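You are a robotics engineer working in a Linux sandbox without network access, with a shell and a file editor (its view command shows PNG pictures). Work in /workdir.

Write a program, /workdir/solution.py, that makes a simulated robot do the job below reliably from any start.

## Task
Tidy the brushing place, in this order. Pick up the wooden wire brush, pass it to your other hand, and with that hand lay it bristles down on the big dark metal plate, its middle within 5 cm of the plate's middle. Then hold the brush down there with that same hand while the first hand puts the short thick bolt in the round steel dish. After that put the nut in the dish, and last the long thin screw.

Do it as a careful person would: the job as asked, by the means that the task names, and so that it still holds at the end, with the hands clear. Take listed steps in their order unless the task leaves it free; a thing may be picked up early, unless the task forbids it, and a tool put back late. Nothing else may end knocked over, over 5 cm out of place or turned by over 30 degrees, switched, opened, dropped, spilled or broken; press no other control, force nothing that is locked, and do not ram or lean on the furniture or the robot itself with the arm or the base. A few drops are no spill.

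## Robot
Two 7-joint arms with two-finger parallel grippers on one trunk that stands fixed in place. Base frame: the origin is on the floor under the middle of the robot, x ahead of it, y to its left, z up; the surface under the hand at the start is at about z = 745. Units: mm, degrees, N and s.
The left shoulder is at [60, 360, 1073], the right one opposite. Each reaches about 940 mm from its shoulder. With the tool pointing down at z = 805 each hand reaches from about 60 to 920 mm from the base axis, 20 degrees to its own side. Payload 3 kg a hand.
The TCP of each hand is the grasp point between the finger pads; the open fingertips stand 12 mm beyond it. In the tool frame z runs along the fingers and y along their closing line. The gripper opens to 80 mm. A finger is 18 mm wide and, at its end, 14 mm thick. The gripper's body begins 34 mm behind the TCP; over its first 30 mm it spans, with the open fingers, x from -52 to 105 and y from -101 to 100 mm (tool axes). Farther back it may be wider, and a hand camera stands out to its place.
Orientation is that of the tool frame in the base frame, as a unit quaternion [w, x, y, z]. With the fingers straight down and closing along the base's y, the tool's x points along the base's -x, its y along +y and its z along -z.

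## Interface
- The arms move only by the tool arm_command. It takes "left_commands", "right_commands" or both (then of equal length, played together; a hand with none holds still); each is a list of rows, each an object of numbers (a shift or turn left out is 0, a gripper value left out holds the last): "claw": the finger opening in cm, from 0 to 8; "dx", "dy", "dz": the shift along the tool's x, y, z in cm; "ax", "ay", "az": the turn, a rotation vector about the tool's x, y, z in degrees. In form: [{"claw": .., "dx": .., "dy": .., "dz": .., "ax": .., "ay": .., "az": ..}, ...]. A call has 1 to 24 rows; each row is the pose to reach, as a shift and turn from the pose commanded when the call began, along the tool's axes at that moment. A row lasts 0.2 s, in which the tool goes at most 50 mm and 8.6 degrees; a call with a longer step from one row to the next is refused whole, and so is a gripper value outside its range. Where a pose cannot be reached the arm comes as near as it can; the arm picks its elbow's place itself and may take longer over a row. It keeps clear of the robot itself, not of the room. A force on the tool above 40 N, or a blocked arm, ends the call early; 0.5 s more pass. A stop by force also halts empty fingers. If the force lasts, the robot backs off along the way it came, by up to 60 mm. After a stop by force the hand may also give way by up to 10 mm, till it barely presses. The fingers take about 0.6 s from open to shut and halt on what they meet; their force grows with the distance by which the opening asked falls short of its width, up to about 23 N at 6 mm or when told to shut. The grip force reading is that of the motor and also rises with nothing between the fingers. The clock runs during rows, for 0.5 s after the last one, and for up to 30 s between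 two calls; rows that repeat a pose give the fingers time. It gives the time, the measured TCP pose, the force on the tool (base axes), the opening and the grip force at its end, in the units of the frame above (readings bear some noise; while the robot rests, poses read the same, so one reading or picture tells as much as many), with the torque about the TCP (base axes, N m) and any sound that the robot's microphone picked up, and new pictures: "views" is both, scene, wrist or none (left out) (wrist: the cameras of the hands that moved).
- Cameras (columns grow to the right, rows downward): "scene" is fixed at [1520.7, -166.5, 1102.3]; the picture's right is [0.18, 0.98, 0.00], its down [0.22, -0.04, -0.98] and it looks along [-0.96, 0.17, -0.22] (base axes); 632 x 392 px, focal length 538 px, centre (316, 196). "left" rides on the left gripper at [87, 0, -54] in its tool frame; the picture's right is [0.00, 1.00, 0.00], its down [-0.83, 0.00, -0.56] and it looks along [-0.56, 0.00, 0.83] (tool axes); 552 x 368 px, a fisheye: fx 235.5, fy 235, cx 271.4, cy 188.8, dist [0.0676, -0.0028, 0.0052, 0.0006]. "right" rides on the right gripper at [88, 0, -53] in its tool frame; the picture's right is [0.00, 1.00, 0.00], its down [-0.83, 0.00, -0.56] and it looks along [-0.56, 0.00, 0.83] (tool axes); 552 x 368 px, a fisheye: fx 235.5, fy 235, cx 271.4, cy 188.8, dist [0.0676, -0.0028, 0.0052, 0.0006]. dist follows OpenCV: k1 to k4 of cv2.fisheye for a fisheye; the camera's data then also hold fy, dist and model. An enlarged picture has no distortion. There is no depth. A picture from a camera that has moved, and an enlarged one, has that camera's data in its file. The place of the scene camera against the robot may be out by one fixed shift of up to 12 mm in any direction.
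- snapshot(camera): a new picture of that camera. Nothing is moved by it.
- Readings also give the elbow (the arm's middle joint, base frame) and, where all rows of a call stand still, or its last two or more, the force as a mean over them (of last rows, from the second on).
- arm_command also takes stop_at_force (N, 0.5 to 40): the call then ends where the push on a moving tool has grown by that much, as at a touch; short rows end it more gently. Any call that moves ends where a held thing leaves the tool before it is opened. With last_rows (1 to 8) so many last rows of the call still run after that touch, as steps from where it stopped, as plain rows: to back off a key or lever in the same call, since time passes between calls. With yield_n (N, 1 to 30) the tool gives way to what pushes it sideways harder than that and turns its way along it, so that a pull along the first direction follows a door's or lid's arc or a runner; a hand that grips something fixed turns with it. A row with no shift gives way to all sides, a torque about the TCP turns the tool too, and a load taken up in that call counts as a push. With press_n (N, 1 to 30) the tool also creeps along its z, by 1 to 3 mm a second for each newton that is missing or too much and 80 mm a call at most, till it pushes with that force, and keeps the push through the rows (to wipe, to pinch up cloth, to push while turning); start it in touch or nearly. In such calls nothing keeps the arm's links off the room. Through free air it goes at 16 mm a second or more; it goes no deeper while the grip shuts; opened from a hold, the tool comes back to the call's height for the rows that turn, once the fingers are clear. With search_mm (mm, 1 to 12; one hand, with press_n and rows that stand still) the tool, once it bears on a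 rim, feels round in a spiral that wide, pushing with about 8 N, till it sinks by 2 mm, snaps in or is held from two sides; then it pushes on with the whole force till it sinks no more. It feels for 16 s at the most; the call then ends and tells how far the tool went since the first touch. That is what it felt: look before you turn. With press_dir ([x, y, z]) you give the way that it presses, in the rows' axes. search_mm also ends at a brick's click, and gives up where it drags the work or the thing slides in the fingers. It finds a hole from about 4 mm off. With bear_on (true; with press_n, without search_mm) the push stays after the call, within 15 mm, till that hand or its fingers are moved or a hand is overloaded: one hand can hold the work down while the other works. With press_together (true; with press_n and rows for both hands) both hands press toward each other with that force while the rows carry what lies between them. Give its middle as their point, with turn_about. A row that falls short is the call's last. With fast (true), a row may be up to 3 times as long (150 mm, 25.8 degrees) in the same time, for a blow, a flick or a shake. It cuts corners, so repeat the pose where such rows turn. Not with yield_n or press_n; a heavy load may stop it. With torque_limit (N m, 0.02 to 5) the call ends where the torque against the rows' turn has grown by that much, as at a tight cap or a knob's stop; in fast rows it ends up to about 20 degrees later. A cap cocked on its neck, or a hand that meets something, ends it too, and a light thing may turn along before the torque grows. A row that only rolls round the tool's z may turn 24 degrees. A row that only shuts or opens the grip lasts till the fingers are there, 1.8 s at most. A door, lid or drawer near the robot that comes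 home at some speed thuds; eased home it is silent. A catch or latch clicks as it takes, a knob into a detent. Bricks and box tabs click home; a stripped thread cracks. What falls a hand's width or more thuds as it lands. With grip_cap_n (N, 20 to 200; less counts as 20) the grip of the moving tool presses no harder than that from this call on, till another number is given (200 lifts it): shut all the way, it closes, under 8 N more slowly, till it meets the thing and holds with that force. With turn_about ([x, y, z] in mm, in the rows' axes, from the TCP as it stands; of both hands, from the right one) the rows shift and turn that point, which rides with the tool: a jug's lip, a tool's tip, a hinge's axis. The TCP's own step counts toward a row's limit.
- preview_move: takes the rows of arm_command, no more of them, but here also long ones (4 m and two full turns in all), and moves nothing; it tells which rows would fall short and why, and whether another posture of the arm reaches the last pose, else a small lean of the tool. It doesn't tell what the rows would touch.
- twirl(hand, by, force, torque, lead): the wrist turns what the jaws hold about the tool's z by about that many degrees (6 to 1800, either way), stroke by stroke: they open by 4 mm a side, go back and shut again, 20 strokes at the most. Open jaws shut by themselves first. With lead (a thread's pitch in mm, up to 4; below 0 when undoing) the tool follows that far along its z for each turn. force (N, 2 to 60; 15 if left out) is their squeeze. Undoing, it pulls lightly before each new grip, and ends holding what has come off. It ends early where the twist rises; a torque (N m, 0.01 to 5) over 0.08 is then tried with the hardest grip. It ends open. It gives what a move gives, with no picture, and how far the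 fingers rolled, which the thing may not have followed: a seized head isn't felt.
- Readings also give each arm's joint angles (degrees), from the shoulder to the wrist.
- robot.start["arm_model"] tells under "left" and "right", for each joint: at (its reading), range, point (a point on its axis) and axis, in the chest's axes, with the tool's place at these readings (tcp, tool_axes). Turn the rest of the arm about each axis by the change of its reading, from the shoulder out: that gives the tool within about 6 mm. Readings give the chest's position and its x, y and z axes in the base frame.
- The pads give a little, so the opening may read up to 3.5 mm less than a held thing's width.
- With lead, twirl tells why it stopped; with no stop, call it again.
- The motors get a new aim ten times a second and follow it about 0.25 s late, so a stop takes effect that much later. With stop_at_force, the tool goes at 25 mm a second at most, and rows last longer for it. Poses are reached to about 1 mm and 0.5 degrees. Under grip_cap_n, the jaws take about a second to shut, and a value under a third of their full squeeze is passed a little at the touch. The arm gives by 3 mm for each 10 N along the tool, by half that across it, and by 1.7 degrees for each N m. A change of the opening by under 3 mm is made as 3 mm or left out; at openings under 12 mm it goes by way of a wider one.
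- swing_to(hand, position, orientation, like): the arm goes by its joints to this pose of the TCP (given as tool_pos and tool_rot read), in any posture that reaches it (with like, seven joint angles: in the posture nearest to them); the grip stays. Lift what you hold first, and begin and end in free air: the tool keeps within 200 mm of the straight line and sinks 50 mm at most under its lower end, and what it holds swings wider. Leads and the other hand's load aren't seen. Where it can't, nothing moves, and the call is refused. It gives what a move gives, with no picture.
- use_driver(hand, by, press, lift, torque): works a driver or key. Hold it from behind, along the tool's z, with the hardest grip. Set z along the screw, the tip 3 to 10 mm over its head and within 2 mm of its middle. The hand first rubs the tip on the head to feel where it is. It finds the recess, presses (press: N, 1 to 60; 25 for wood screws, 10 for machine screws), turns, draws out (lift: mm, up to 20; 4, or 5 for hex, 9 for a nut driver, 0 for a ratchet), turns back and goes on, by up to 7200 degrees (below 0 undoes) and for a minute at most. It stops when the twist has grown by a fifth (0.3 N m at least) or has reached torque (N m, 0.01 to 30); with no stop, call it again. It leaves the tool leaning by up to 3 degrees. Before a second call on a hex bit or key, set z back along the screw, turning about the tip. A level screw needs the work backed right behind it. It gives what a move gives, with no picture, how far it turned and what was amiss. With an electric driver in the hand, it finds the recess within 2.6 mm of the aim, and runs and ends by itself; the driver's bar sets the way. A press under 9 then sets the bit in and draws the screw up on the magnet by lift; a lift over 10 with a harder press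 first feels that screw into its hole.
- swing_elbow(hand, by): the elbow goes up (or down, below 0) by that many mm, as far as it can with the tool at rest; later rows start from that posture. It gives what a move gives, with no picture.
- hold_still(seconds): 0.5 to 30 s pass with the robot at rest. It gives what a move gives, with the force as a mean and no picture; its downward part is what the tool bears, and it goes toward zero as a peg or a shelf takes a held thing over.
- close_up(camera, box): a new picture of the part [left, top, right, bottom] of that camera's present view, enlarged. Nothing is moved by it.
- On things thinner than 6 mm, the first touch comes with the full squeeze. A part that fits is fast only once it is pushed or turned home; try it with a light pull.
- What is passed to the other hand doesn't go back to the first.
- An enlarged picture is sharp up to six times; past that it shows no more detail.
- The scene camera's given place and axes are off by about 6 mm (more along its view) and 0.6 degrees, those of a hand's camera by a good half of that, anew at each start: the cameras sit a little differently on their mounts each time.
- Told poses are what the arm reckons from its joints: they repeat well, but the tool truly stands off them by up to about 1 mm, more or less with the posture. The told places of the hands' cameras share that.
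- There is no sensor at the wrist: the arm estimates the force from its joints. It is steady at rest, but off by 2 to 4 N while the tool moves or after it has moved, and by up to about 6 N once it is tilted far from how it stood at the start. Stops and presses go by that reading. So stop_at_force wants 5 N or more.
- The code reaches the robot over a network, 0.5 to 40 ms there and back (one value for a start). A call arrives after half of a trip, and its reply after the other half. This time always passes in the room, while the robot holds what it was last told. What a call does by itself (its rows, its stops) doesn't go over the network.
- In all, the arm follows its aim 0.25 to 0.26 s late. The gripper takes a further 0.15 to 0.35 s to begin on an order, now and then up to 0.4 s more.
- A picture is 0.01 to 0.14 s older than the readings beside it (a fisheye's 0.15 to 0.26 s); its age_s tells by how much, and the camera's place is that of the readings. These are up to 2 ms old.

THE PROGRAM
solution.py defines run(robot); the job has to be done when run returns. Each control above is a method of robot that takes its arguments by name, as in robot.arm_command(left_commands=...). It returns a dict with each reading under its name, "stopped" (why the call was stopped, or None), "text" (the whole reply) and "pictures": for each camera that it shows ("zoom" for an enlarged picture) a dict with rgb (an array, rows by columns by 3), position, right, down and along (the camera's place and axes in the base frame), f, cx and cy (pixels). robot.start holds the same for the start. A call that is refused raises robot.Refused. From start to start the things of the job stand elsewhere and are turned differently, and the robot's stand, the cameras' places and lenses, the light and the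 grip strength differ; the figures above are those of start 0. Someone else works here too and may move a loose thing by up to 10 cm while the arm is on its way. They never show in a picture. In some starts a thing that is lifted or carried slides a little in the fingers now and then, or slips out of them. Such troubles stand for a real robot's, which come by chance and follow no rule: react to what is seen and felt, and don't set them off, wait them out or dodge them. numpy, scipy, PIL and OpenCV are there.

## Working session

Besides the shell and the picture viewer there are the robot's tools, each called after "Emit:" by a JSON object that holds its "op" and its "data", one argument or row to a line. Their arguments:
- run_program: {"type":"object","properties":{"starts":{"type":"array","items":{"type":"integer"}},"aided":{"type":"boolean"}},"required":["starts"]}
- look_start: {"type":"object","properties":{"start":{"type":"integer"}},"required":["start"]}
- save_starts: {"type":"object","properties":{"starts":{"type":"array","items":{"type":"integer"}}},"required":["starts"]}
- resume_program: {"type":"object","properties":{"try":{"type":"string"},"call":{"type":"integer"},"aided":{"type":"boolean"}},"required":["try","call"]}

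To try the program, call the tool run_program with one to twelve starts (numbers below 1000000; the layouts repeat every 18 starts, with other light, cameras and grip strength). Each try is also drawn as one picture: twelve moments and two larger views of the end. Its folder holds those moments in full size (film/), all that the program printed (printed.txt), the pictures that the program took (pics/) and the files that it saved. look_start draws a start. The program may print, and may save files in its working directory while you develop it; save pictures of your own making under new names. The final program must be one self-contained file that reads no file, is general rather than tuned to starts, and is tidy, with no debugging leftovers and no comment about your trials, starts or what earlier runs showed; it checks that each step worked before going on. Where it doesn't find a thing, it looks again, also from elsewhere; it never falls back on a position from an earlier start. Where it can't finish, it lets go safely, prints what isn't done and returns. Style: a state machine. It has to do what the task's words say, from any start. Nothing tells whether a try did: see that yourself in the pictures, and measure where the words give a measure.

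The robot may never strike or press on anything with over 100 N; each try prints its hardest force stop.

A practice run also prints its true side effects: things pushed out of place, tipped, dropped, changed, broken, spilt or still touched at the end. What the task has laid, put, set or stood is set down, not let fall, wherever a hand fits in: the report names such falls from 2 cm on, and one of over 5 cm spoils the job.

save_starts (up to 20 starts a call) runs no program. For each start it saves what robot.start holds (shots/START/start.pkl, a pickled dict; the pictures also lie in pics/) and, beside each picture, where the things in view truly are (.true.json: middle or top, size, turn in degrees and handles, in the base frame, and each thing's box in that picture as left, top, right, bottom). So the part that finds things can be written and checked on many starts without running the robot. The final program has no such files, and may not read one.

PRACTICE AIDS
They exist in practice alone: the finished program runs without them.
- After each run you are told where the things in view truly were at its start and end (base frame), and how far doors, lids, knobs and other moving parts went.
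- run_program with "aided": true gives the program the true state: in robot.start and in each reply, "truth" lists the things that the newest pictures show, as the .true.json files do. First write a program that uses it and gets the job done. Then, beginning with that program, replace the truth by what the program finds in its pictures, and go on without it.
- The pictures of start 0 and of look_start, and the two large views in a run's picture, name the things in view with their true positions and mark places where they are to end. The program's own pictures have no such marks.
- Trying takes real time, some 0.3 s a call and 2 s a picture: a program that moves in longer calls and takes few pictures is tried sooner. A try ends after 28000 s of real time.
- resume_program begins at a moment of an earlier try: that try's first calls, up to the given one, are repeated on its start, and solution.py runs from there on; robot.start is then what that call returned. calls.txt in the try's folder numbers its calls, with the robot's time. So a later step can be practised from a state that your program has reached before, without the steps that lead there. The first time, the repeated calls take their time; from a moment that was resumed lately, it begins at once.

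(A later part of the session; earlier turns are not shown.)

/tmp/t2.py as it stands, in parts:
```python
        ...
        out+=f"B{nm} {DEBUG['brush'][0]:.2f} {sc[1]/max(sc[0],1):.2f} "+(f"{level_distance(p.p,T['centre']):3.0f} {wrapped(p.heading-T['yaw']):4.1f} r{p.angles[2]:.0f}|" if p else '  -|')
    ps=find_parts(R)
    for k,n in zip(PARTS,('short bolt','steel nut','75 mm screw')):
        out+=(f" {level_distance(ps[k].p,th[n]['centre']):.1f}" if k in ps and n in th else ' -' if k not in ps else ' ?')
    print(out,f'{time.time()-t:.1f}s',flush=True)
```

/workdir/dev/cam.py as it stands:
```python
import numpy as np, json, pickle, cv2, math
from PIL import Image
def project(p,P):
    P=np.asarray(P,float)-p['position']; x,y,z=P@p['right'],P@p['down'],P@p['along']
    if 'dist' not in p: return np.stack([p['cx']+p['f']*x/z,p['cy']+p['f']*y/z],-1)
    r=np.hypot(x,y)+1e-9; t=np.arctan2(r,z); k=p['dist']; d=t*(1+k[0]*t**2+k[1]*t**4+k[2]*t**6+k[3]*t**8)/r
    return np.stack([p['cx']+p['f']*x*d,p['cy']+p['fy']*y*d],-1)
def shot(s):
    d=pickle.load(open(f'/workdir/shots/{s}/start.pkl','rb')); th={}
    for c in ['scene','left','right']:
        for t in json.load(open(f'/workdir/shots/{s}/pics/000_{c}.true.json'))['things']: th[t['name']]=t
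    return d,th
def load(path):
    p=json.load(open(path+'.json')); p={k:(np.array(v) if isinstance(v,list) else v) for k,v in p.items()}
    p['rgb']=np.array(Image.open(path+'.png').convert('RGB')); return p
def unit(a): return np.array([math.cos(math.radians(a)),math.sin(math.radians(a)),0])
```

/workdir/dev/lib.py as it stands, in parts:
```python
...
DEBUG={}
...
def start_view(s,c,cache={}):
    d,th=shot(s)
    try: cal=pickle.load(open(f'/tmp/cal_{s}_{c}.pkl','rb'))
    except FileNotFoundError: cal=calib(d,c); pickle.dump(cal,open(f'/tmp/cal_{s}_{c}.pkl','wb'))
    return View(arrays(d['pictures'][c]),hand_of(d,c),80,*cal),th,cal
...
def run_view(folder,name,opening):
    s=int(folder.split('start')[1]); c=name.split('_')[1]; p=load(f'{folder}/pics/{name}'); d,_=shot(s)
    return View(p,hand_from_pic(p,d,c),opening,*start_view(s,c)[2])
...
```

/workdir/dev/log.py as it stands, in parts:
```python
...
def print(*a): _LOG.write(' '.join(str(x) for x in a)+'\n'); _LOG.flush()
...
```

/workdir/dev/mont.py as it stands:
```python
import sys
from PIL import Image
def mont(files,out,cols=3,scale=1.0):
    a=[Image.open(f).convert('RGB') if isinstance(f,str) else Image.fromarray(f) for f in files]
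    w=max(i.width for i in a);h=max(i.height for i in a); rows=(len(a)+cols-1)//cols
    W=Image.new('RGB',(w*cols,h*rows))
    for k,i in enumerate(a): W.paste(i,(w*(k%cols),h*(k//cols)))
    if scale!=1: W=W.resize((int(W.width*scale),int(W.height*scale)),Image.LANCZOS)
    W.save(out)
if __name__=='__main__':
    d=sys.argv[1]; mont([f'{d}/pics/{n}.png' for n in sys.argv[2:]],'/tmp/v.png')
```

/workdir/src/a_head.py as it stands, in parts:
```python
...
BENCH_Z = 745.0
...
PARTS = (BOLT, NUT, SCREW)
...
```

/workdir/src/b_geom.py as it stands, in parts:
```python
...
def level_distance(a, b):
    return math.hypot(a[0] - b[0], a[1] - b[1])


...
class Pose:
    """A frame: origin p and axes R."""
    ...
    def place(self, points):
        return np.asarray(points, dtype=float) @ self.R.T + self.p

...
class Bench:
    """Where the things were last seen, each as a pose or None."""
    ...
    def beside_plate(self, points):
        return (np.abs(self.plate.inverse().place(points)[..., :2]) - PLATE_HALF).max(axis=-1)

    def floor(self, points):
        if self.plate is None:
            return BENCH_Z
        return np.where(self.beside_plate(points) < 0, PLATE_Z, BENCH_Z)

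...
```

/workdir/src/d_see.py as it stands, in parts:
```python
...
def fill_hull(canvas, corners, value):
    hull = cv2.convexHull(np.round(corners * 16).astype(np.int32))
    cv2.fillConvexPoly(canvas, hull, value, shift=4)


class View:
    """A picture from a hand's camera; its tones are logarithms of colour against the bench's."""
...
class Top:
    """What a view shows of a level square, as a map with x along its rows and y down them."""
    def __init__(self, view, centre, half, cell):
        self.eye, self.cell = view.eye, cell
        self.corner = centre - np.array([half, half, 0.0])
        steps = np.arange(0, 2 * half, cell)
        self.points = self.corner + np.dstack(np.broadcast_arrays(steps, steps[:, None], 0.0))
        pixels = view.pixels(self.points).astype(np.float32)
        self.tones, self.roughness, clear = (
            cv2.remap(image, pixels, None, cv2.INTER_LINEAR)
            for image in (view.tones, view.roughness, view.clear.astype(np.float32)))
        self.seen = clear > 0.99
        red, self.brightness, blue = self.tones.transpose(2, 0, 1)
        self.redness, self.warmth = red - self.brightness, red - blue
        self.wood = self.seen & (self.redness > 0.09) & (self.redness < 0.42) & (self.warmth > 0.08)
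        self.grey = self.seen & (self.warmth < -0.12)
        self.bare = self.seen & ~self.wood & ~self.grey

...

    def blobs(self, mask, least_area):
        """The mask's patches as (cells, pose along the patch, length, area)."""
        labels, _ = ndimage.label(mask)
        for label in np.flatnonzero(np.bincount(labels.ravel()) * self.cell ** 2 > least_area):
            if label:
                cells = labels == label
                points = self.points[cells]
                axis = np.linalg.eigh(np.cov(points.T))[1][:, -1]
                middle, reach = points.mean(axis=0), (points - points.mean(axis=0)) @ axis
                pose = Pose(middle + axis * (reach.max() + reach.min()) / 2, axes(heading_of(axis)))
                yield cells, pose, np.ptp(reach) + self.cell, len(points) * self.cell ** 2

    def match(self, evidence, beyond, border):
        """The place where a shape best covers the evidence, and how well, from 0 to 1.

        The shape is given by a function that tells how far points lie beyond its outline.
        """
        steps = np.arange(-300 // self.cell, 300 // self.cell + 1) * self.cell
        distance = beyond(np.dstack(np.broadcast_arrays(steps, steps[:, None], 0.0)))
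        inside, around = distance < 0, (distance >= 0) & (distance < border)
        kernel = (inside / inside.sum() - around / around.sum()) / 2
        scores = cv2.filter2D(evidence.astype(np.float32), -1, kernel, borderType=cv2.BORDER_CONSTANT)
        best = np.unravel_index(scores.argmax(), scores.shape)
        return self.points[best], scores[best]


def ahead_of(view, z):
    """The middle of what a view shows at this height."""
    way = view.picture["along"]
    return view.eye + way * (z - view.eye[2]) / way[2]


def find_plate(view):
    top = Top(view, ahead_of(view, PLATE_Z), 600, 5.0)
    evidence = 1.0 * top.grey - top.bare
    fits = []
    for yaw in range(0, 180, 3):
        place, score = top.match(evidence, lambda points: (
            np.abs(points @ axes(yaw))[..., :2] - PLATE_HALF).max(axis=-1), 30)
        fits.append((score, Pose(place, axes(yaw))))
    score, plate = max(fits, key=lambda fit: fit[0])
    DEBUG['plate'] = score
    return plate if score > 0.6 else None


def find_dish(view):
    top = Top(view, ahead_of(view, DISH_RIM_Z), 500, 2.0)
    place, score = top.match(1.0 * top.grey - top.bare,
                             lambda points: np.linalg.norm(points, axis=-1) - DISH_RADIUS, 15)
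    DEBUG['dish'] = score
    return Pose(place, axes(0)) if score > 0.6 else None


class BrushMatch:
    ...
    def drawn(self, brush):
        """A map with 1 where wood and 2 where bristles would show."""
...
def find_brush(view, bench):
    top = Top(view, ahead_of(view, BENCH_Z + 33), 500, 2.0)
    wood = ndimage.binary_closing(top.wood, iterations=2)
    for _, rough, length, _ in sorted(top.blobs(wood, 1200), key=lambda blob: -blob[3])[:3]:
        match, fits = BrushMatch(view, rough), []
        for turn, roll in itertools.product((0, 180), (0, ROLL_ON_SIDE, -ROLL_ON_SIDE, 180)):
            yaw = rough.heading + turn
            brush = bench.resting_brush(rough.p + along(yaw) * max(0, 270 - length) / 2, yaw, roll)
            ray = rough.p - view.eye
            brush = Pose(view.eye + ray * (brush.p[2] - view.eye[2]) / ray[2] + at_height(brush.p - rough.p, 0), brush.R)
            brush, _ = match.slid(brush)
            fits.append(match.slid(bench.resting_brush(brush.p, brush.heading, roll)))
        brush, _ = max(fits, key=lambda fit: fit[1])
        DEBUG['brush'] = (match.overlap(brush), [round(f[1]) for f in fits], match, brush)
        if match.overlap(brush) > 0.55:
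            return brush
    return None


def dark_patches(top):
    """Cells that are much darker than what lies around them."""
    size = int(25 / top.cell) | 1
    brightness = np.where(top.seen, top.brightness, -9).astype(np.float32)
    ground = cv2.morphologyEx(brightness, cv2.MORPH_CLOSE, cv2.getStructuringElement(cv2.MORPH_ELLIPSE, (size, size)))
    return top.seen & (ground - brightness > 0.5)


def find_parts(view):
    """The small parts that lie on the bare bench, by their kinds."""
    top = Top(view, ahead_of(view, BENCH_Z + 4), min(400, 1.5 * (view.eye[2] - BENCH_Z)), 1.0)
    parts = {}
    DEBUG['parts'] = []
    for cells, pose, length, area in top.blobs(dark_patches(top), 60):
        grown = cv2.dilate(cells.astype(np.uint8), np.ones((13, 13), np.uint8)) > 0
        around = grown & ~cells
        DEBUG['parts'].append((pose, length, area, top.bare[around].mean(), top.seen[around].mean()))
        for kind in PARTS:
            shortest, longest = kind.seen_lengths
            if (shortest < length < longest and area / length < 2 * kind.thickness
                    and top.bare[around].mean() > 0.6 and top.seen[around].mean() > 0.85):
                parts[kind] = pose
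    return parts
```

View /tmp/v.png

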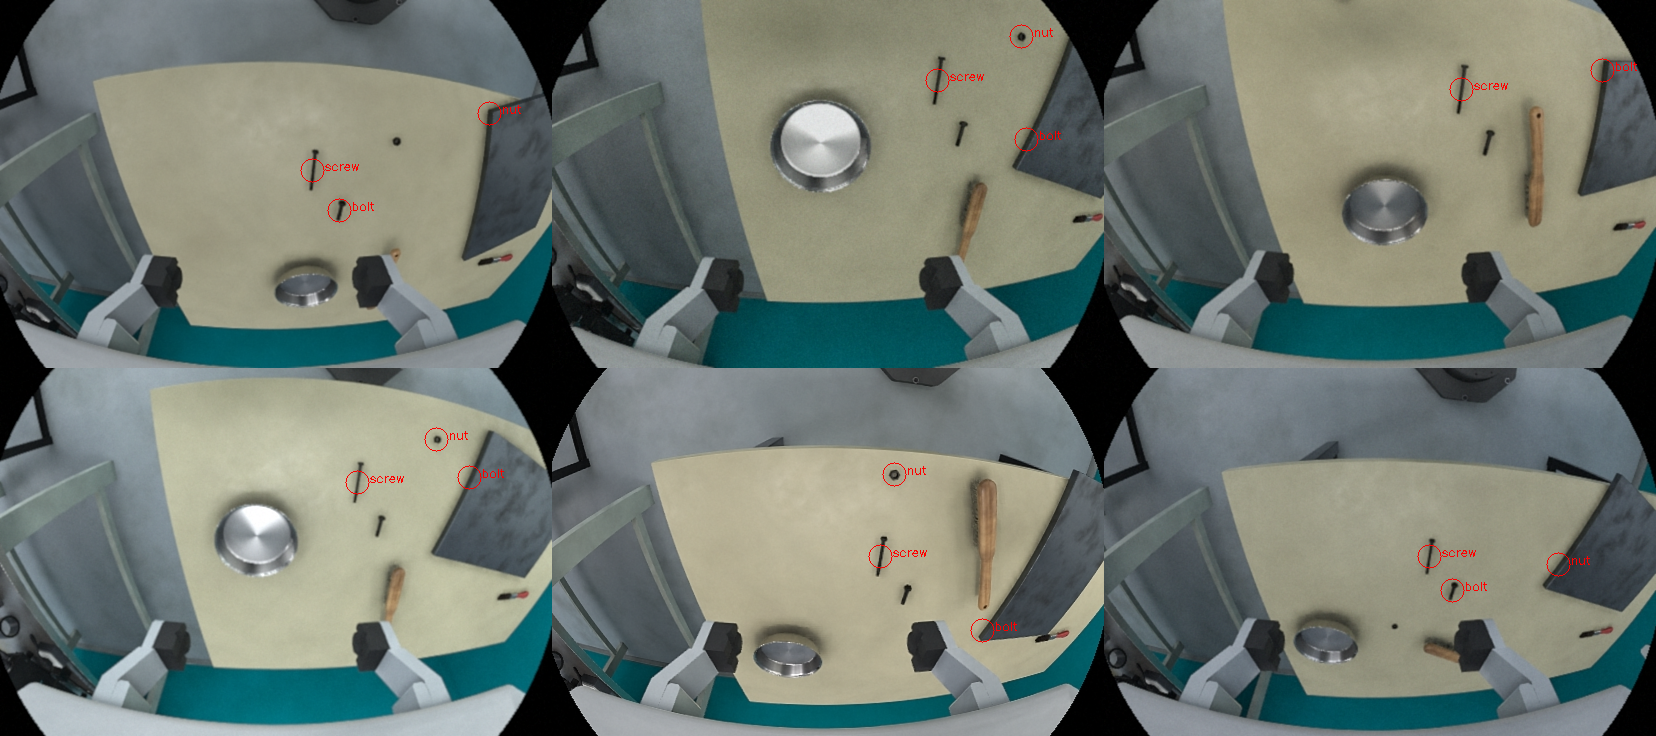

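```bash
cd /workdir && python3 - <<'EOF'
s=open('src/d_see.py').read()
s=s.replace("self.grey = self.seen & (self.warmth < -0.12)","self.grey = self.seen & (self.warmth < -0.1)")
s=s.replace('''    def blobs(self, mask, least_area):''','''    def metal_evidence(self):
        """1 for grey within the bench's outline, -1 for bare bench and 0 for all else."""
        size = int(50 / self.cell)
        bench = cv2.morphologyEx(self.bare.astype(np.uint8), cv2.MORPH_OPEN, np.ones((size, size)))
        if bench.any():
            fill_hull(bench, np.argwhere(bench)[:, ::-1], 1)
        return (self.grey * bench).astype(np.float32) - self.bare

    def blobs(self, mask, least_area):''')
s=s.replace("evidence = 1.0 * top.grey - top.bare","evidence = top.metal_evidence()")
s=s.replace("top.match(1.0 * top.grey - top.bare,","top.match(top.metal_evidence(),")
s=s.replace("evidence.astype(np.float32), -1","evidence, -1")
s=s.replace("return plate if score > 0.6","return plate if score > 0.5")
s=s[:s.index('def find_parts')]+'''def find_parts(view, bench):
    """The small parts that lie on the bare bench, by their kinds."""
    top = Top(view, ahead_of(view, BENCH_Z + 4), min(400, 1.5 * (view.eye[2] - BENCH_Z)), 1.0)
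    candidates = []
    DEBUG['parts'] = []
    for cells, pose, length, area in top.blobs(dark_patches(top), 60):
        near, far = (cv2.dilate(cells.astype(np.uint8), np.ones((size, size))) > 0 for size in (7, 15))
        around = far & ~near
        lighter = top.brightness > np.median(top.brightness[cells]) + 0.4
        alone = (top.bare & lighter)[around].mean()
        DEBUG['parts'].append((pose, length, area, alone, top.seen[near].mean()))
        if alone > 0.6 and top.seen[near].all() and bench.floor(pose.p, margin=10) == BENCH_Z:
            candidates += [(alone, kind, pose) for kind in PARTS if area / length < 2 * kind.thickness
                           and kind.seen_lengths[0] < length < kind.seen_lengths[1]]
    return {kind: pose for _, kind, pose in sorted(candidates, key=lambda candidate: candidate[0])}
'''
s=s.replace("brush, _ = max(fits, key=lambda fit: fit[1])","brush, _ = max(fits, key=lambda fit: fit[1] * (1.06 if fit[0].R[2, 2] > 0.9 else 1))")
open('src/d_see.py','w').write(s)
b=open('src/b_geom.py').read()
b=b.replace("def floor(self, points):","def floor(self, points, margin=0.0):").replace("self.beside_plate(points) < 0,","self.beside_plate(points) < margin,")
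open('src/b_geom.py','w').write(b)
t=open('/tmp/t2.py').read()
t=t.replace("ps=find_parts(R)","ps=find_parts(R,b)").replace("""' -' if k not in ps else ' ?')""","""' -' if k not in ps else ' ?')
    ex=[(round(l),round(a),round(al,2)) for p,l,a,al,se in DEBUG['parts'] if al>.4 and all(level_distance(p.p,q.p)>1 for q in ps.values())]
    out+=' '+' '.join(f'{l:.0f}/{a/l:.0f}/{al:.2f}' for k in PARTS if k in ps for p,l,a,al,se in DEBUG['parts'] if p is ps[k])+f' X{len(ex)}'""")
open('/tmp/t2.py','w').write(t)
EOF
(python3 /tmp/t2.py 0 29 > /tmp/o1 2>&1 & python3 /tmp/t2.py 29 58 > /tmp/o2 2>&1; wait; cat /tmp/o1 /tmp/o2 | sed 's/|DL[^|]*|/|/')
```

```text
 0 PL 0.63   2  -1|PR 0.21   -   -|DR 0.96   2|BL 0.95 0.71   5  0.9 r0|BR 0.93 0.84   5 -0.5 r0| 1.4 - 1.8 45/9/1.00 74/6/1.00 X0 1.5s
 1 PL 0.88  10  -1|PR 0.31   -   -|DR 0.76   7|BL 0.92 0.81   6 -0.7 r0|BR 0.97 0.76  10 -0.8 r0| 1.7 ? 2.6 49/9/1.00 19/10/1.00 77/6/1.00 X2 1.6s
 2 PL 0.86   2  -1|PR 0.34   -   -|DR 0.93   1|BL 0.96 0.76   4 -0.9 r0|BR 0.96 0.63   5  0.8 r0| 1.0 0.7 2.1 48/8/1.00 13/10/1.00 76/6/1.00 X0 1.4s
 3 PL 0.66   3  -1|PR 0.31   -   -|DR 0.98   4|BL 0.95 0.70   7 -1.0 r0|BR 0.97 0.72   8 -0.1 r0| 2.3 2.0 2.3 46/9/1.00 17/10/1.00 74/6/1.00 X1 1.4s
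 4 PL 0.66   4   0|PR 0.31   -   -|DR 0.94   3|BL 0.96 0.78   3  1.2 r0|BR 0.00 0.00   -| 3.0 4.2 3.2 48/8/1.00 16/10/1.00 76/5/1.00 X1 1.1s
 5 PL 0.78   6   1|PR 0.23   -   -|DR 0.96   1|BL 0.95 0.64   4 -0.1 r0|BR 0.91 0.89  14 -1.2 r0| 3.5 4.8 4.1 46/10/1.00 18/10/1.00 75/7/1.00 X0 1.4s
 6 PL 0.96   2   1|PR 0.24   -   -|DR 0.93   2|BL 0.91 0.92  17  1.0 r83|BR 0.00 0.00   -| 1.8 3.8 2.8 47/9/1.00 17/10/1.00 75/6/1.00 X0 1.2s
 7 PL 0.82   4  -1|PR 0.23   -   -|DR 0.96   5|BL 0.94 0.76   3  0.1 r0|BR 0.94 0.87   7 -1.4 r0| 3.8 3.2 3.5 46/9/1.00 16/10/1.00 75/6/1.00 X0 1.3s
 8 PL 0.92   7   0|PR 0.31   -   -|DR 0.94   5|BL 0.97 0.66   5  0.7 r0|BR 0.94 0.91   2 -0.5 r0| 2.2 1.1 2.5 48/9/1.00 16/10/1.00 75/6/1.00 X0 1.3s
 9 PL 0.87   1  -1|PR 0.22   -   -|DR 0.97   3|BL 0.94 0.75   7  0.8 r0|BR 0.93 0.92   5 -1.7 r0| 0.1 0.6 1.5 48/10/1.00 17/11/1.00 75/7/1.00 X0 1.2s
10 PL 0.88   5  -1|PR 0.26   -   -|DR 0.96   7|BL 0.91 0.67  14  0.5 r0|BR 0.96 0.91  14 -2.8 r0| 6.4 4.1 6.3 46/9/1.00 15/9/1.00 74/6/1.00 X0 1.2s
11 PL 0.59   5  -0|PR 0.19   -   -|DR 0.91   2|BL 0.96 0.65   2 -0.4 r0|BR 0.96 0.65   6  1.1 r0| 1.7 3.6 2.8 46/9/1.00 16/10/1.00 74/6/1.00 X0 1.2s
12 PL 0.96   3   0|PR 0.64  12   0|DR 0.96   6|BL 0.95 0.67   4 -0.1 r0|BR 0.92 0.87   8 -1.0 r0| 2.9 3.5 3.4 44/7/1.00 12/8/1.00 71/5/1.00 X0 1.2s
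13 PL 0.62   5   0|PR 0.25   -   -|DR 0.97   4|BL 0.96 0.62   4 -0.4 r0|BR 0.95 0.80   7  0.7 r0| 1.8 1.4 2.3 44/8/1.00 14/10/1.00 73/5/1.00 X0 1.2s
14 PL 0.89   6   0|PR 0.19   -   -|DR 0.95   3|BL 0.97 0.69   4 -0.7 r0|BR 0.94 0.86   8  1.7 r0| 3.0 1.7 3.9 48/9/1.00 15/10/1.00 75/6/1.00 X0 1.2s
15 PL 0.98   5   0|PR 0.56  11   0|DR 0.84   5|BL 0.93 0.76   7  0.4 r0|BR 0.94 0.83   5 -1.3 r0| 3.3 4.7 3.3 47/9/1.00 19/10/1.00 75/6/1.00 X0 1.4s
16 PL 0.85   3   0|PR 0.39   -   -|DR 0.91   4|BL 0.95 0.64   2 -0.1 r0|BR 0.97 0.65   4  1.6 r0| 4.0 1.2 2.9 49/8/1.00 15/10/1.00 76/6/1.00 X3 1.4s
17 PL 0.55   6  -2|PR 0.30   -   -|DR 0.68   4|BL 0.97 0.68   5 -0.2 r0|BR 0.93 0.88   6 -1.1 r0| 2.4 2.7 3.4 48/9/1.00 19/10/1.00 76/6/1.00 X1 1.5s
18 PL 0.83   1  -1|PR 0.26   -   -|DR 0.96   5|BL 0.95 0.78   5  0.8 r0|BR 0.92 0.70  10 -0.2 r0| 4.4 1.9 4.0 48/9/1.00 14/11/1.00 75/6/1.00 X0 1.4s
19 PL 0.47   -   -|PR 0.31   -   -|DR 0.78   7|BL 0.94 0.84   6 -1.2 r0|BR 0.97 0.80  17  1.1 r0| 6.4 7.9 5.9 47/8/1.00 16/10/1.00 74/5/1.00 X1 1.5s
20 PL 0.85   7  -1|PR 0.34   -   -|DR 0.95   9|BL 0.97 0.86   5 -0.7 r0|BR 0.97 0.71   8 -0.0 r0| 4.2 2.9 5.2 48/9/1.00 14/10/1.00 76/6/1.00 X1 1.5s
21 PL 0.87   3  -1|PR 0.27   -   -|DR 0.96   1|BL 0.00 0.00   -|BR 0.96 0.67   4  0.9 r0| 0.7 3.4 1.8 46/10/1.00 18/10/1.00 74/6/1.00 X3 1.1s
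22 PL 0.83   4   0|PR 0.23   -   -|DR 0.94   2|BL 0.91 0.86   2  0.8 r0|BR 0.95 0.75   4 -0.7 r0| 0.3 1.3 0.7 45/9/1.00 16/10/1.00 74/6/1.00 X0 1.5s
23 PL 0.87   1   1|PR 0.34   -   -|DR 0.97   9|BL 0.93 0.72   7  0.7 r0|BR 0.94 0.84   7 -2.0 r0| 4.3 4.3 4.3 46/8/1.00 15/10/1.00 74/5/1.00 X0 1.4s
24 PL 0.87   3   1|PR 0.40   -   -|DR 0.70   2|BL 0.96 0.81   2 -1.5 r0|BR 0.95 0.69   7 -0.4 r0| 1.9 2.8 1.8 48/8/1.00 17/10/1.00 76/6/1.00 X1 1.5s
25 PL 0.59   4  -1|PR 0.28   -   -|DR 0.96   6|BL 0.97 0.72   2  0.0 r0|BR 0.94 0.76   3 -1.7 r0| 0.9 1.6 0.6 45/8/1.00 14/8/1.00 74/5/1.00 X1 1.4s
26 PL 0.83  11   0|PR 0.30   -   -|DR 0.97   5|BL 0.94 0.69   5  0.2 r0|BR 0.94 0.86   3 -1.0 r0| 1.5 1.3 2.3 48/9/1.00 17/10/1.00 76/6/1.00 X0 1.4s
27 PL 0.84   1  -1|PR 0.27   -   -|DR 0.97   5|BL 0.93 0.68   6  0.5 r0|BR 0.94 0.88   4 -1.6 r0| 3.0 2.6 3.9 49/9/1.00 17/10/1.00 77/6/1.00 X1 1.5s
28 PL 0.81   2  -1|PR 0.23   -   -|DR 0.97   3|BL 0.00 0.00   -|BR 0.94 0.90   8 -2.8 r0| 1.1 0.7 1.7 46/9/1.00 15/9/1.00 75/6/1.00 X0 1.4s
29 PL 0.51   3  -0|PR 0.20   -   -|DR 0.95   6|BL 0.97 0.94   3 -0.3 r0|BR 0.96 0.64   6  0.6 r0| 3.4 2.9 4.1 46/8/1.00 15/10/1.00 74/5/1.00 X0 1.5s
30 PL 0.90   3   0|PR 0.70  12   0|DR 0.97   4|BL 0.95 0.63   2  0.3 r0|BR 0.94 0.73   6 -0.9 r0| 3.0 2.6 3.2 46/8/1.00 14/8/1.00 74/6/1.00 X2 1.4s
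31 PL 0.92   4   0|PR 0.27   -   -|DR 0.96   5|BL 0.75 0.93   3 177.8 r0|BR 0.80 0.98   1 -178.4 r0| 2.3 2.2 2.9 46/9/1.00 14/10/1.00 75/6/1.00 X0 1.4s
32 PL 0.76   2   0|PR 0.23   -   -|DR 0.96   1|BL 0.95 0.64   2 -0.6 r0|BR 0.95 0.83   6  1.6 r0| 3.1 0.9 3.3 48/9/1.00 15/9/1.00 75/6/1.00 X0 1.3s
33 PL 0.98   3   0|PR 0.61   8   0|DR 0.96   3|BL 0.95 0.75   2  0.4 r0|BR 0.91 0.78   8 -0.4 r0| 3.1 3.8 2.9 46/8/1.00 16/10/1.00 75/5/1.00 X0 1.4s
34 PL 0.79   4   0|PR 0.18   -   -|DR 0.94   1|BL 0.95 0.67   3 -0.1 r0|BR 0.96 0.71   5  1.7 r0| 1.3 1.0 2.0 46/9/1.00 16/10/1.00 74/6/1.00 X0 1.3s
35 PL 0.80   2   1|PR 0.29   -   -|DR 0.98   5|BL 0.95 0.66   3  0.5 r0|BR 0.95 0.74   5 -1.4 r0| 3.1 3.3 3.1 45/8/1.00 15/9/1.00 73/5/1.00 X0 1.3s
36 PL 0.88   5  -1|PR 0.26   -   -|DR 0.97   3|BL 0.94 0.73   8  1.2 r0|BR 0.93 0.71   4 -0.6 r0| 0.7 - 1.1 46/9/1.00 75/6/1.00 X1 1.2s
37 PL 0.89   7  -1|PR 0.32   -   -|DR 0.76   6|BL 0.93 0.90  10 -0.8 r0|BR 0.96 0.74  10  0.0 r0| 3.9 5.2 4.3 46/7/1.00 15/9/1.00 73/4/1.00 X0 1.3s
38 PL 0.81   2  -1|PR 0.33   -   -|DR 0.95   6|BL 0.95 0.89   7 -0.7 r0|BR 0.97 0.66   6  0.2 r0| 3.1 1.6 3.2 49/9/1.00 14/10/1.00 76/6/1.00 X1 1.2s
39 PL 0.94   2  -1|PR 0.38   -   -|DR 0.97   5|BL 0.96 0.74   6 -0.8 r0|BR 0.97 0.68  10  0.4 r0| 5.7 5.0 5.5 45/8/1.00 16/10/1.00 73/5/1.00 X1 1.3s
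40 PL 0.75   5   0|PR 0.28   -   -|DR 0.90   7|BL 0.00 0.00   -|BR 0.97 0.96  10 -1.7 r0| 3.4 3.7 3.8 47/9/1.00 17/10/1.00 75/6/1.00 X0 1.0s
41 PL 0.70   8  -2|PR 0.25   -   -|DR 0.96   7|BL 0.95 0.76   2 -0.3 r0|BR 0.93 0.91  12 -1.4 r0| 4.7 5.0 5.3 45/9/1.00 15/10/1.00 74/6/1.00 X0 1.2s
42 PL 0.97   7   1|PR 0.51  19  -2|DR 0.41   -|BL 0.96 0.89   9 -0.4 r0|BR 0.96 0.68   3 -0.7 r0| 1.7 1.6 0.8 49/8/1.00 16/10/1.00 76/6/1.00 X1 1.3s
43 PL 0.82   3  -1|PR 0.26   -   -|DR 0.94   3|BL 0.95 0.65   4 -0.5 r0|BR 0.95 0.92   4 -1.5 r0| 0.7 1.7 1.8 48/9/1.00 16/11/1.00 76/6/1.00 X0 1.3s
44 PL 0.97  10   0|PR 0.40   -   -|DR 0.60   -|BL 0.94 0.84   3  1.1 r0|BR 0.94 0.79   3 -0.5 r0| 0.4 0.5 1.2 48/9/1.00 15/10/1.00 77/6/1.00 X1 1.3s
45 PL 0.65   3  -1|PR 0.33   -   -|DR 0.96   3|BL 0.95 0.70   2  0.6 r0|BR 0.95 0.71   4 -0.9 r0| 1.6 1.8 2.5 48/8/1.00 16/10/1.00 76/6/1.00 X2 1.5s
46 PL 0.74   5  -1|PR 0.38   -   -|DR 0.95  10|BL 0.22 0.37   -|BR 0.96 0.99  17 -4.4 r0| 6.7 3.9 6.3 48/10/1.00 14/10/1.00 76/6/1.00 X0 1.5s
47 PL 0.59   3  -0|PR 0.23   -   -|DR 0.86   3|BL 0.98 0.97   3  0.1 r0|BR 0.93 0.71   9  1.3 r0| 4.0 3.8 3.9 46/8/1.00 15/10/1.00 75/5/1.00 X0 1.5s
48 PL 0.91   5   1|PR 0.49   -   -|DR 0.97   4|BL 0.94 0.67   6  0.1 r0|BR 0.94 0.82   5 -1.2 r0| 1.0 2.5 2.0 47/9/1.00 15/9/1.00 75/6/1.00 X1 1.5s
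49 PL 0.91   2   0|PR 0.25   -   -|DR 0.96   3|BL 0.00 0.00   -|BR 0.96 0.85   7  0.3 r0| 1.7 0.7 2.4 44/9/1.00 13/10/1.00 73/6/1.00 X0 1.2s
50 PL 0.83   9   0|PR 0.30   -   -|DR 0.96   8|BL 0.97 0.68   4 -0.2 r0|BR 0.95 0.80   7  0.3 r0| 5.6 5.6 6.5 48/9/1.00 16/10/1.00 76/6/1.00 X0 1.4s
51 PL 0.97   2   0|PR 0.54  11   0|DR 0.79   5|BL 0.95 0.72   2  0.4 r0|BR 0.94 0.84   7 -1.5 r0| 3.1 4.8 2.8 47/9/1.00 17/10/1.00 74/6/1.00 X0 1.4s
52 PL 0.77  26   0|PR 0.36   -   -|DR 0.90   6|BL 0.97 0.63   4 -0.5 r0|BR 0.97 0.68   5  1.0 r0| 1.8 1.9 2.0 50/9/1.00 15/10/1.00 77/6/1.00 X2 1.5s
53 PL 0.79   1   1|PR 0.26   -   -|DR 0.76   6|BL 0.94 0.72   5  0.1 r0|BR 0.94 0.84   7 -1.0 r0| 2.9 2.6 2.5 46/9/1.00 16/10/1.00 75/6/1.00 X2 1.5s
54 PL 0.65   3  -1|PR 0.19   -   -|DR 0.97   3|BL 0.95 0.69   3  0.7 r0|BR 0.92 0.83   8 -0.7 r0| 3.8 - 3.9 46/9/1.00 74/6/1.00 X0 1.3s
55 PL 0.81   4  -1|PR 0.27   -   -|DR 0.91   2|BL 0.90 0.82  12 -2.0 r0|BR 0.96 0.83   9  0.4 r0| 1.7 2.6 2.7 48/9/1.00 18/10/1.00 76/6/1.00 X1 1.5s
56 PL 0.68   8  -1|PR 0.32   -   -|DR 0.68   6|BL 0.95 0.88   6 -1.2 r0|BR 0.96 0.68   4  0.6 r0| 0.2 - 1.0 47/9/1.00 75/6/1.00 X3 1.4s
57 PL 0.61   6  -1|PR 0.31   -   -|DR 0.98   4|BL 0.97 0.78   2 -0.8 r0|BR 0.96 0.65   8  0.4 r0| 3.0 - 3.4 45/8/1.00 74/5/1.00 X1 1.4s
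```

```bash
cd /workdir && cat >> dev/lib.py <<'EOF'
def show_match(match,brush):
    t=match.top; im=np.clip(np.exp(t.tones)*170,0,255).astype(np.uint8); c=match.drawn(brush)
    a=im.copy(); a[~match.seen]//=3
    for val,col in((1,(255,255,0)),(2,(0,255,255))): a[cv2.Canny((c==val).astype(np.uint8)*255,50,100)>0]=col
    b=np.zeros_like(im); b[...,0]=match.wood*255; b[...,2]=np.clip(t.roughness*255/0.044,0,255); b[...,1]=(match.gains[2]>0)*120
    return np.hstack([a,b])
EOF
cat > /tmp/t4.py <<'EOF'
exec(open('/workdir/dev/lib.py').read())
ims=[]
for s,c in ((31,'left'),(31,'right'),(6,'left'),(46,'right'),(5,'right'),(10,'left')):
    v,th,cal=start_view(s,c); b=Bench(); find_brush(v,b); ov,sc,m,br=DEBUG['brush']; print(s,c,ov,sc,cal); ims.append(show_match(m,br))
mont(ims,'/tmp/v.png',cols=2)
EOF
python3 /tmp/t4.py
```

```text
31 left 0.7540064102564102 [-3214, -3377, -2832, -920, 1865, 1454, 1621, 1737] (array([ 0.7,  2.4, -2.9]), array([5.2, 5.1, 5. ], dtype=float32))
31 right 0.7964601769911505 [-2671, 1404, 3564, -1767, 3481, 3452, 3373, 3210] (array([ 6.5,  1.5, -1.8]), array([5.1, 5.1, 5. ], dtype=float32))
6 left 0.9062918340026773 [-2713, 3670, 1414, 199, 3264, 3262, 3374, 3038] (array([-0.8,  1.4,  1.2]), array([5.1, 5.1, 4.9], dtype=float32))
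46 right 0.9617346938775511 [-4642, -1684, -3543, -912, 2614, 2639, 2613, 2442] (array([ 0.2,  1.3, -5.9]), array([5.2, 5.2, 5. ], dtype=float32))
5 right 0.9111667501251878 [5813, 4336, 6082, 5206, 9440, 8383, 5804, 3338] (array([-5.9,  2.8,  6.3]), array([5. , 5. , 4.8], dtype=float32))
10 left 0.9100843823488726 [4067, 3177, 2200, 1121, 6080, 2519, 3294, 2136] (array([ 0.9,  2.9, -3.3]), array([5.2, 5.1, 4.9], dtype=float32))
```

View /tmp/v.png

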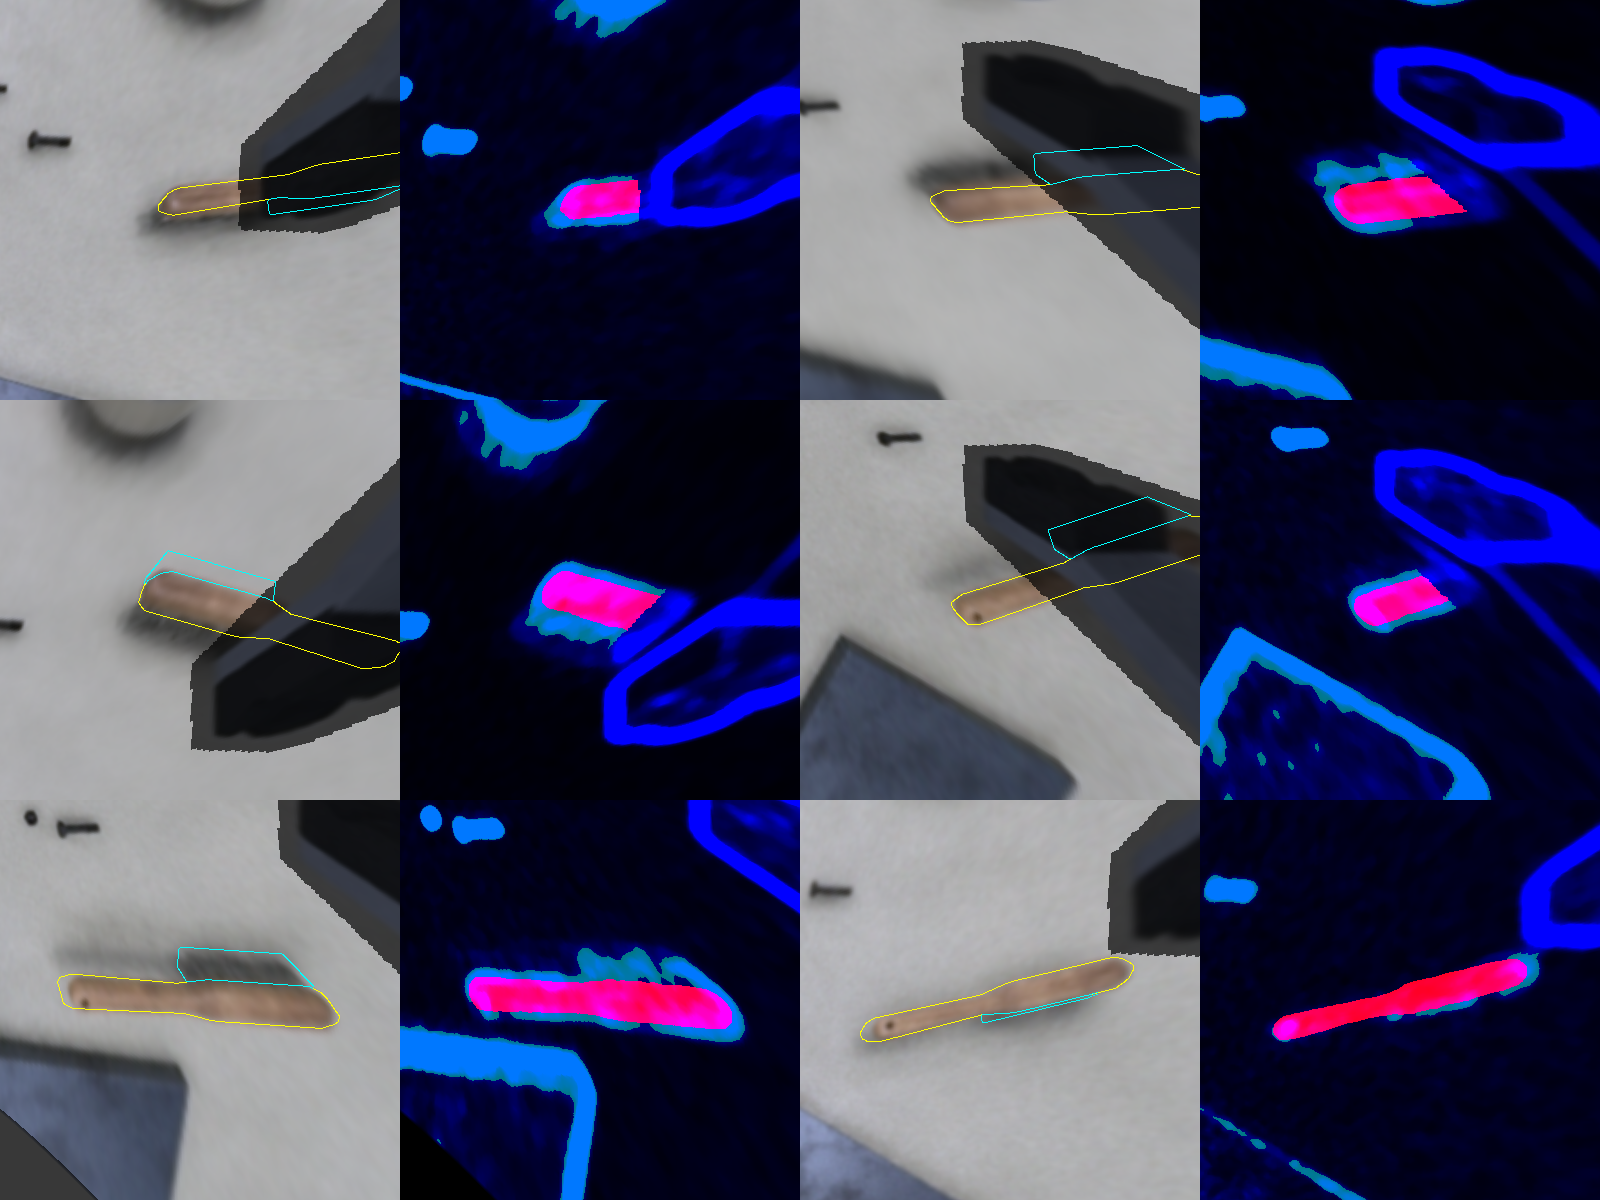

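```bash
cd /workdir && cat > /tmp/t5.py <<'EOF'
exec(open('/workdir/dev/lib.py').read())
ims=[]
K=pickle.load(open('runs/010_start5/keep.pkl','rb')); cal=start_view(5,'right')[2]; b=Bench()
for blur in (0,1.2):
  for i,(p,z,(P,R),t) in enumerate(K):
    p=dict(p)
    if blur: p['rgb']=cv2.GaussianBlur(p['rgb'],(0,0),blur)
    v=View(p,Pose(P,R),80,*cal); br=find_brush(v,b); ov,sc,m,br=DEBUG['brush']
    print(t['tilt'],t['yaw'],t['centre'],'|',br.angles,br.place([0,0,-13])-t['centre'],round(ov,2),sc)
    if i in(0,1,4,5): ims.append(show_match(m,br))
for s,n,o in ((4,'023_left',80),(4,'003_right',80)):
    v=run_view(f'runs/005_start{s}',n,o); b=Bench(); b.plate=find_plate(v); print(DEBUG['plate']); br=find_brush(v,b); ov,sc,m,br=DEBUG['brush']; print(br.p,br.angles,ov,sc); ims.append(show_match(m,br))
mont(ims,'/tmp/v.png',cols=2,scale=.8)
EOF
python3 /tmp/t5.py
```

```text
0 5.0 [737.0, 35.0, 765.0] | [5.1 0.  0. ] [1.3 0.4 0. ] 0.96 [4412, 2350, 2975, 1492, 6412, 3010, 2329, 1784]
83 0.0 [739.0, 27.0, 759.0] | [ 1.1  0.  83. ] [ 2.9  1.9 -0.6] 0.89 [1180, 2100, 2160, -298, 1172, 4490, 2052, 2232]
83 -2.0 [739.0, 34.0, 759.0] | [ 0.3  0.  83. ] [-0.9  4.3 -0.6] 0.91 [1246, 2127, 2159, -234, 1178, 4628, 2078, 2288]
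83 -3.0 [731.0, 46.0, 759.0] | [-1.2  0.  83. ] [ 0.8  6.3 -0.6] 0.9 [1386, 2200, 2249, -208, 1358, 4606, 2104, 2354]
178 -7.0 [735.0, 8.0, 763.0] | [ -6.   0. 180.] [ 3.5 -1.5  2. ] 0.88 [-56, 55, 352, 880, 154, 1970, 100, 4280]
83 -14.0 [731.0, -33.0, 759.0] | [-13.1   0.  -83. ] [ 4.2 -5.  -0.6] 0.91 [22, 1656, 1126, -1155, 124, 1158, 4192, 720]
0 -22.0 [673.0, -31.0, 765.0] | [-21.8   0.    0. ] [-0.4 -1.9  0. ] 0.96 [4525, 2256, 3416, 1568, 6604, 3376, 2370, 1778]
83 -25.0 [670.0, -45.0, 759.0] | [-22.9   0.   83. ] [ 2.6  2.4 -0.6] 0.94 [2133, 2243, 2518, 988, 2128, 5092, 2240, 2528]
0 5.0 [737.0, 35.0, 765.0] | [5.1 0.  0. ] [1.3 0.3 0. ] 0.96 [4398, 2326, 2970, 1462, 6418, 2923, 2238, 1705]
83 0.0 [739.0, 27.0, 759.0] | [ 1.3  0.  83. ] [ 1.8  2.4 -0.6] 0.91 [1154, 2056, 2166, -333, 1131, 2879, 1935, 836]
83 -2.0 [739.0, 34.0, 759.0] | [ 0.3  0.  83. ] [-2.1  4.3 -0.6] 0.92 [1252, 2038, 2158, 482, 1220, 3350, 1986, 1226]
83 -3.0 [731.0, 46.0, 759.0] | [-0.8  0.  83. ] [ 0.2  6.7 -0.6] 0.92 [1430, 2129, 2290, -248, 1426, 3268, 2026, 1179]
178 -7.0 [735.0, 8.0, 763.0] | [ -5.9   0.  180. ] [ 2.8 -1.4  2. ] 0.88 [-101, 38, 366, 854, 106, 848, 85, 2564]
83 -14.0 [731.0, -33.0, 759.0] | [-13.2   0.  -83. ] [ 4.7 -5.1 -0.6] 0.92 [59, 1586, 1163, -1248, 61, 1085, 2203, -720]
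0 -22.0 [673.0, -31.0, 765.0] | [-21.8   0.    0. ] [-0.2 -1.9  0. ] 0.96 [4582, 2288, 3308, 1412, 6561, 3294, 2197, 1642]
83 -25.0 [670.0, -45.0, 759.0] | [-23.   0.  83.] [ 2.5  2.5 -0.6] 0.94 [2172, 2154, 2542, 967, 2158, 3558, 2124, 1168]
0.5898095
[560.6 257.1 794. ] [120.4   0.    0. ] 0.9252694610778444 [7103, 3210, 2932, 1308, 5109, 3580, 3670, 1710]
0.2029745
[844.2 -71.5 778. ] [4.4 0.  0. ] 0.9498598053768761 [3823, 2336, 2247, 2383, 5467, 2059, 2123, 1326]
```

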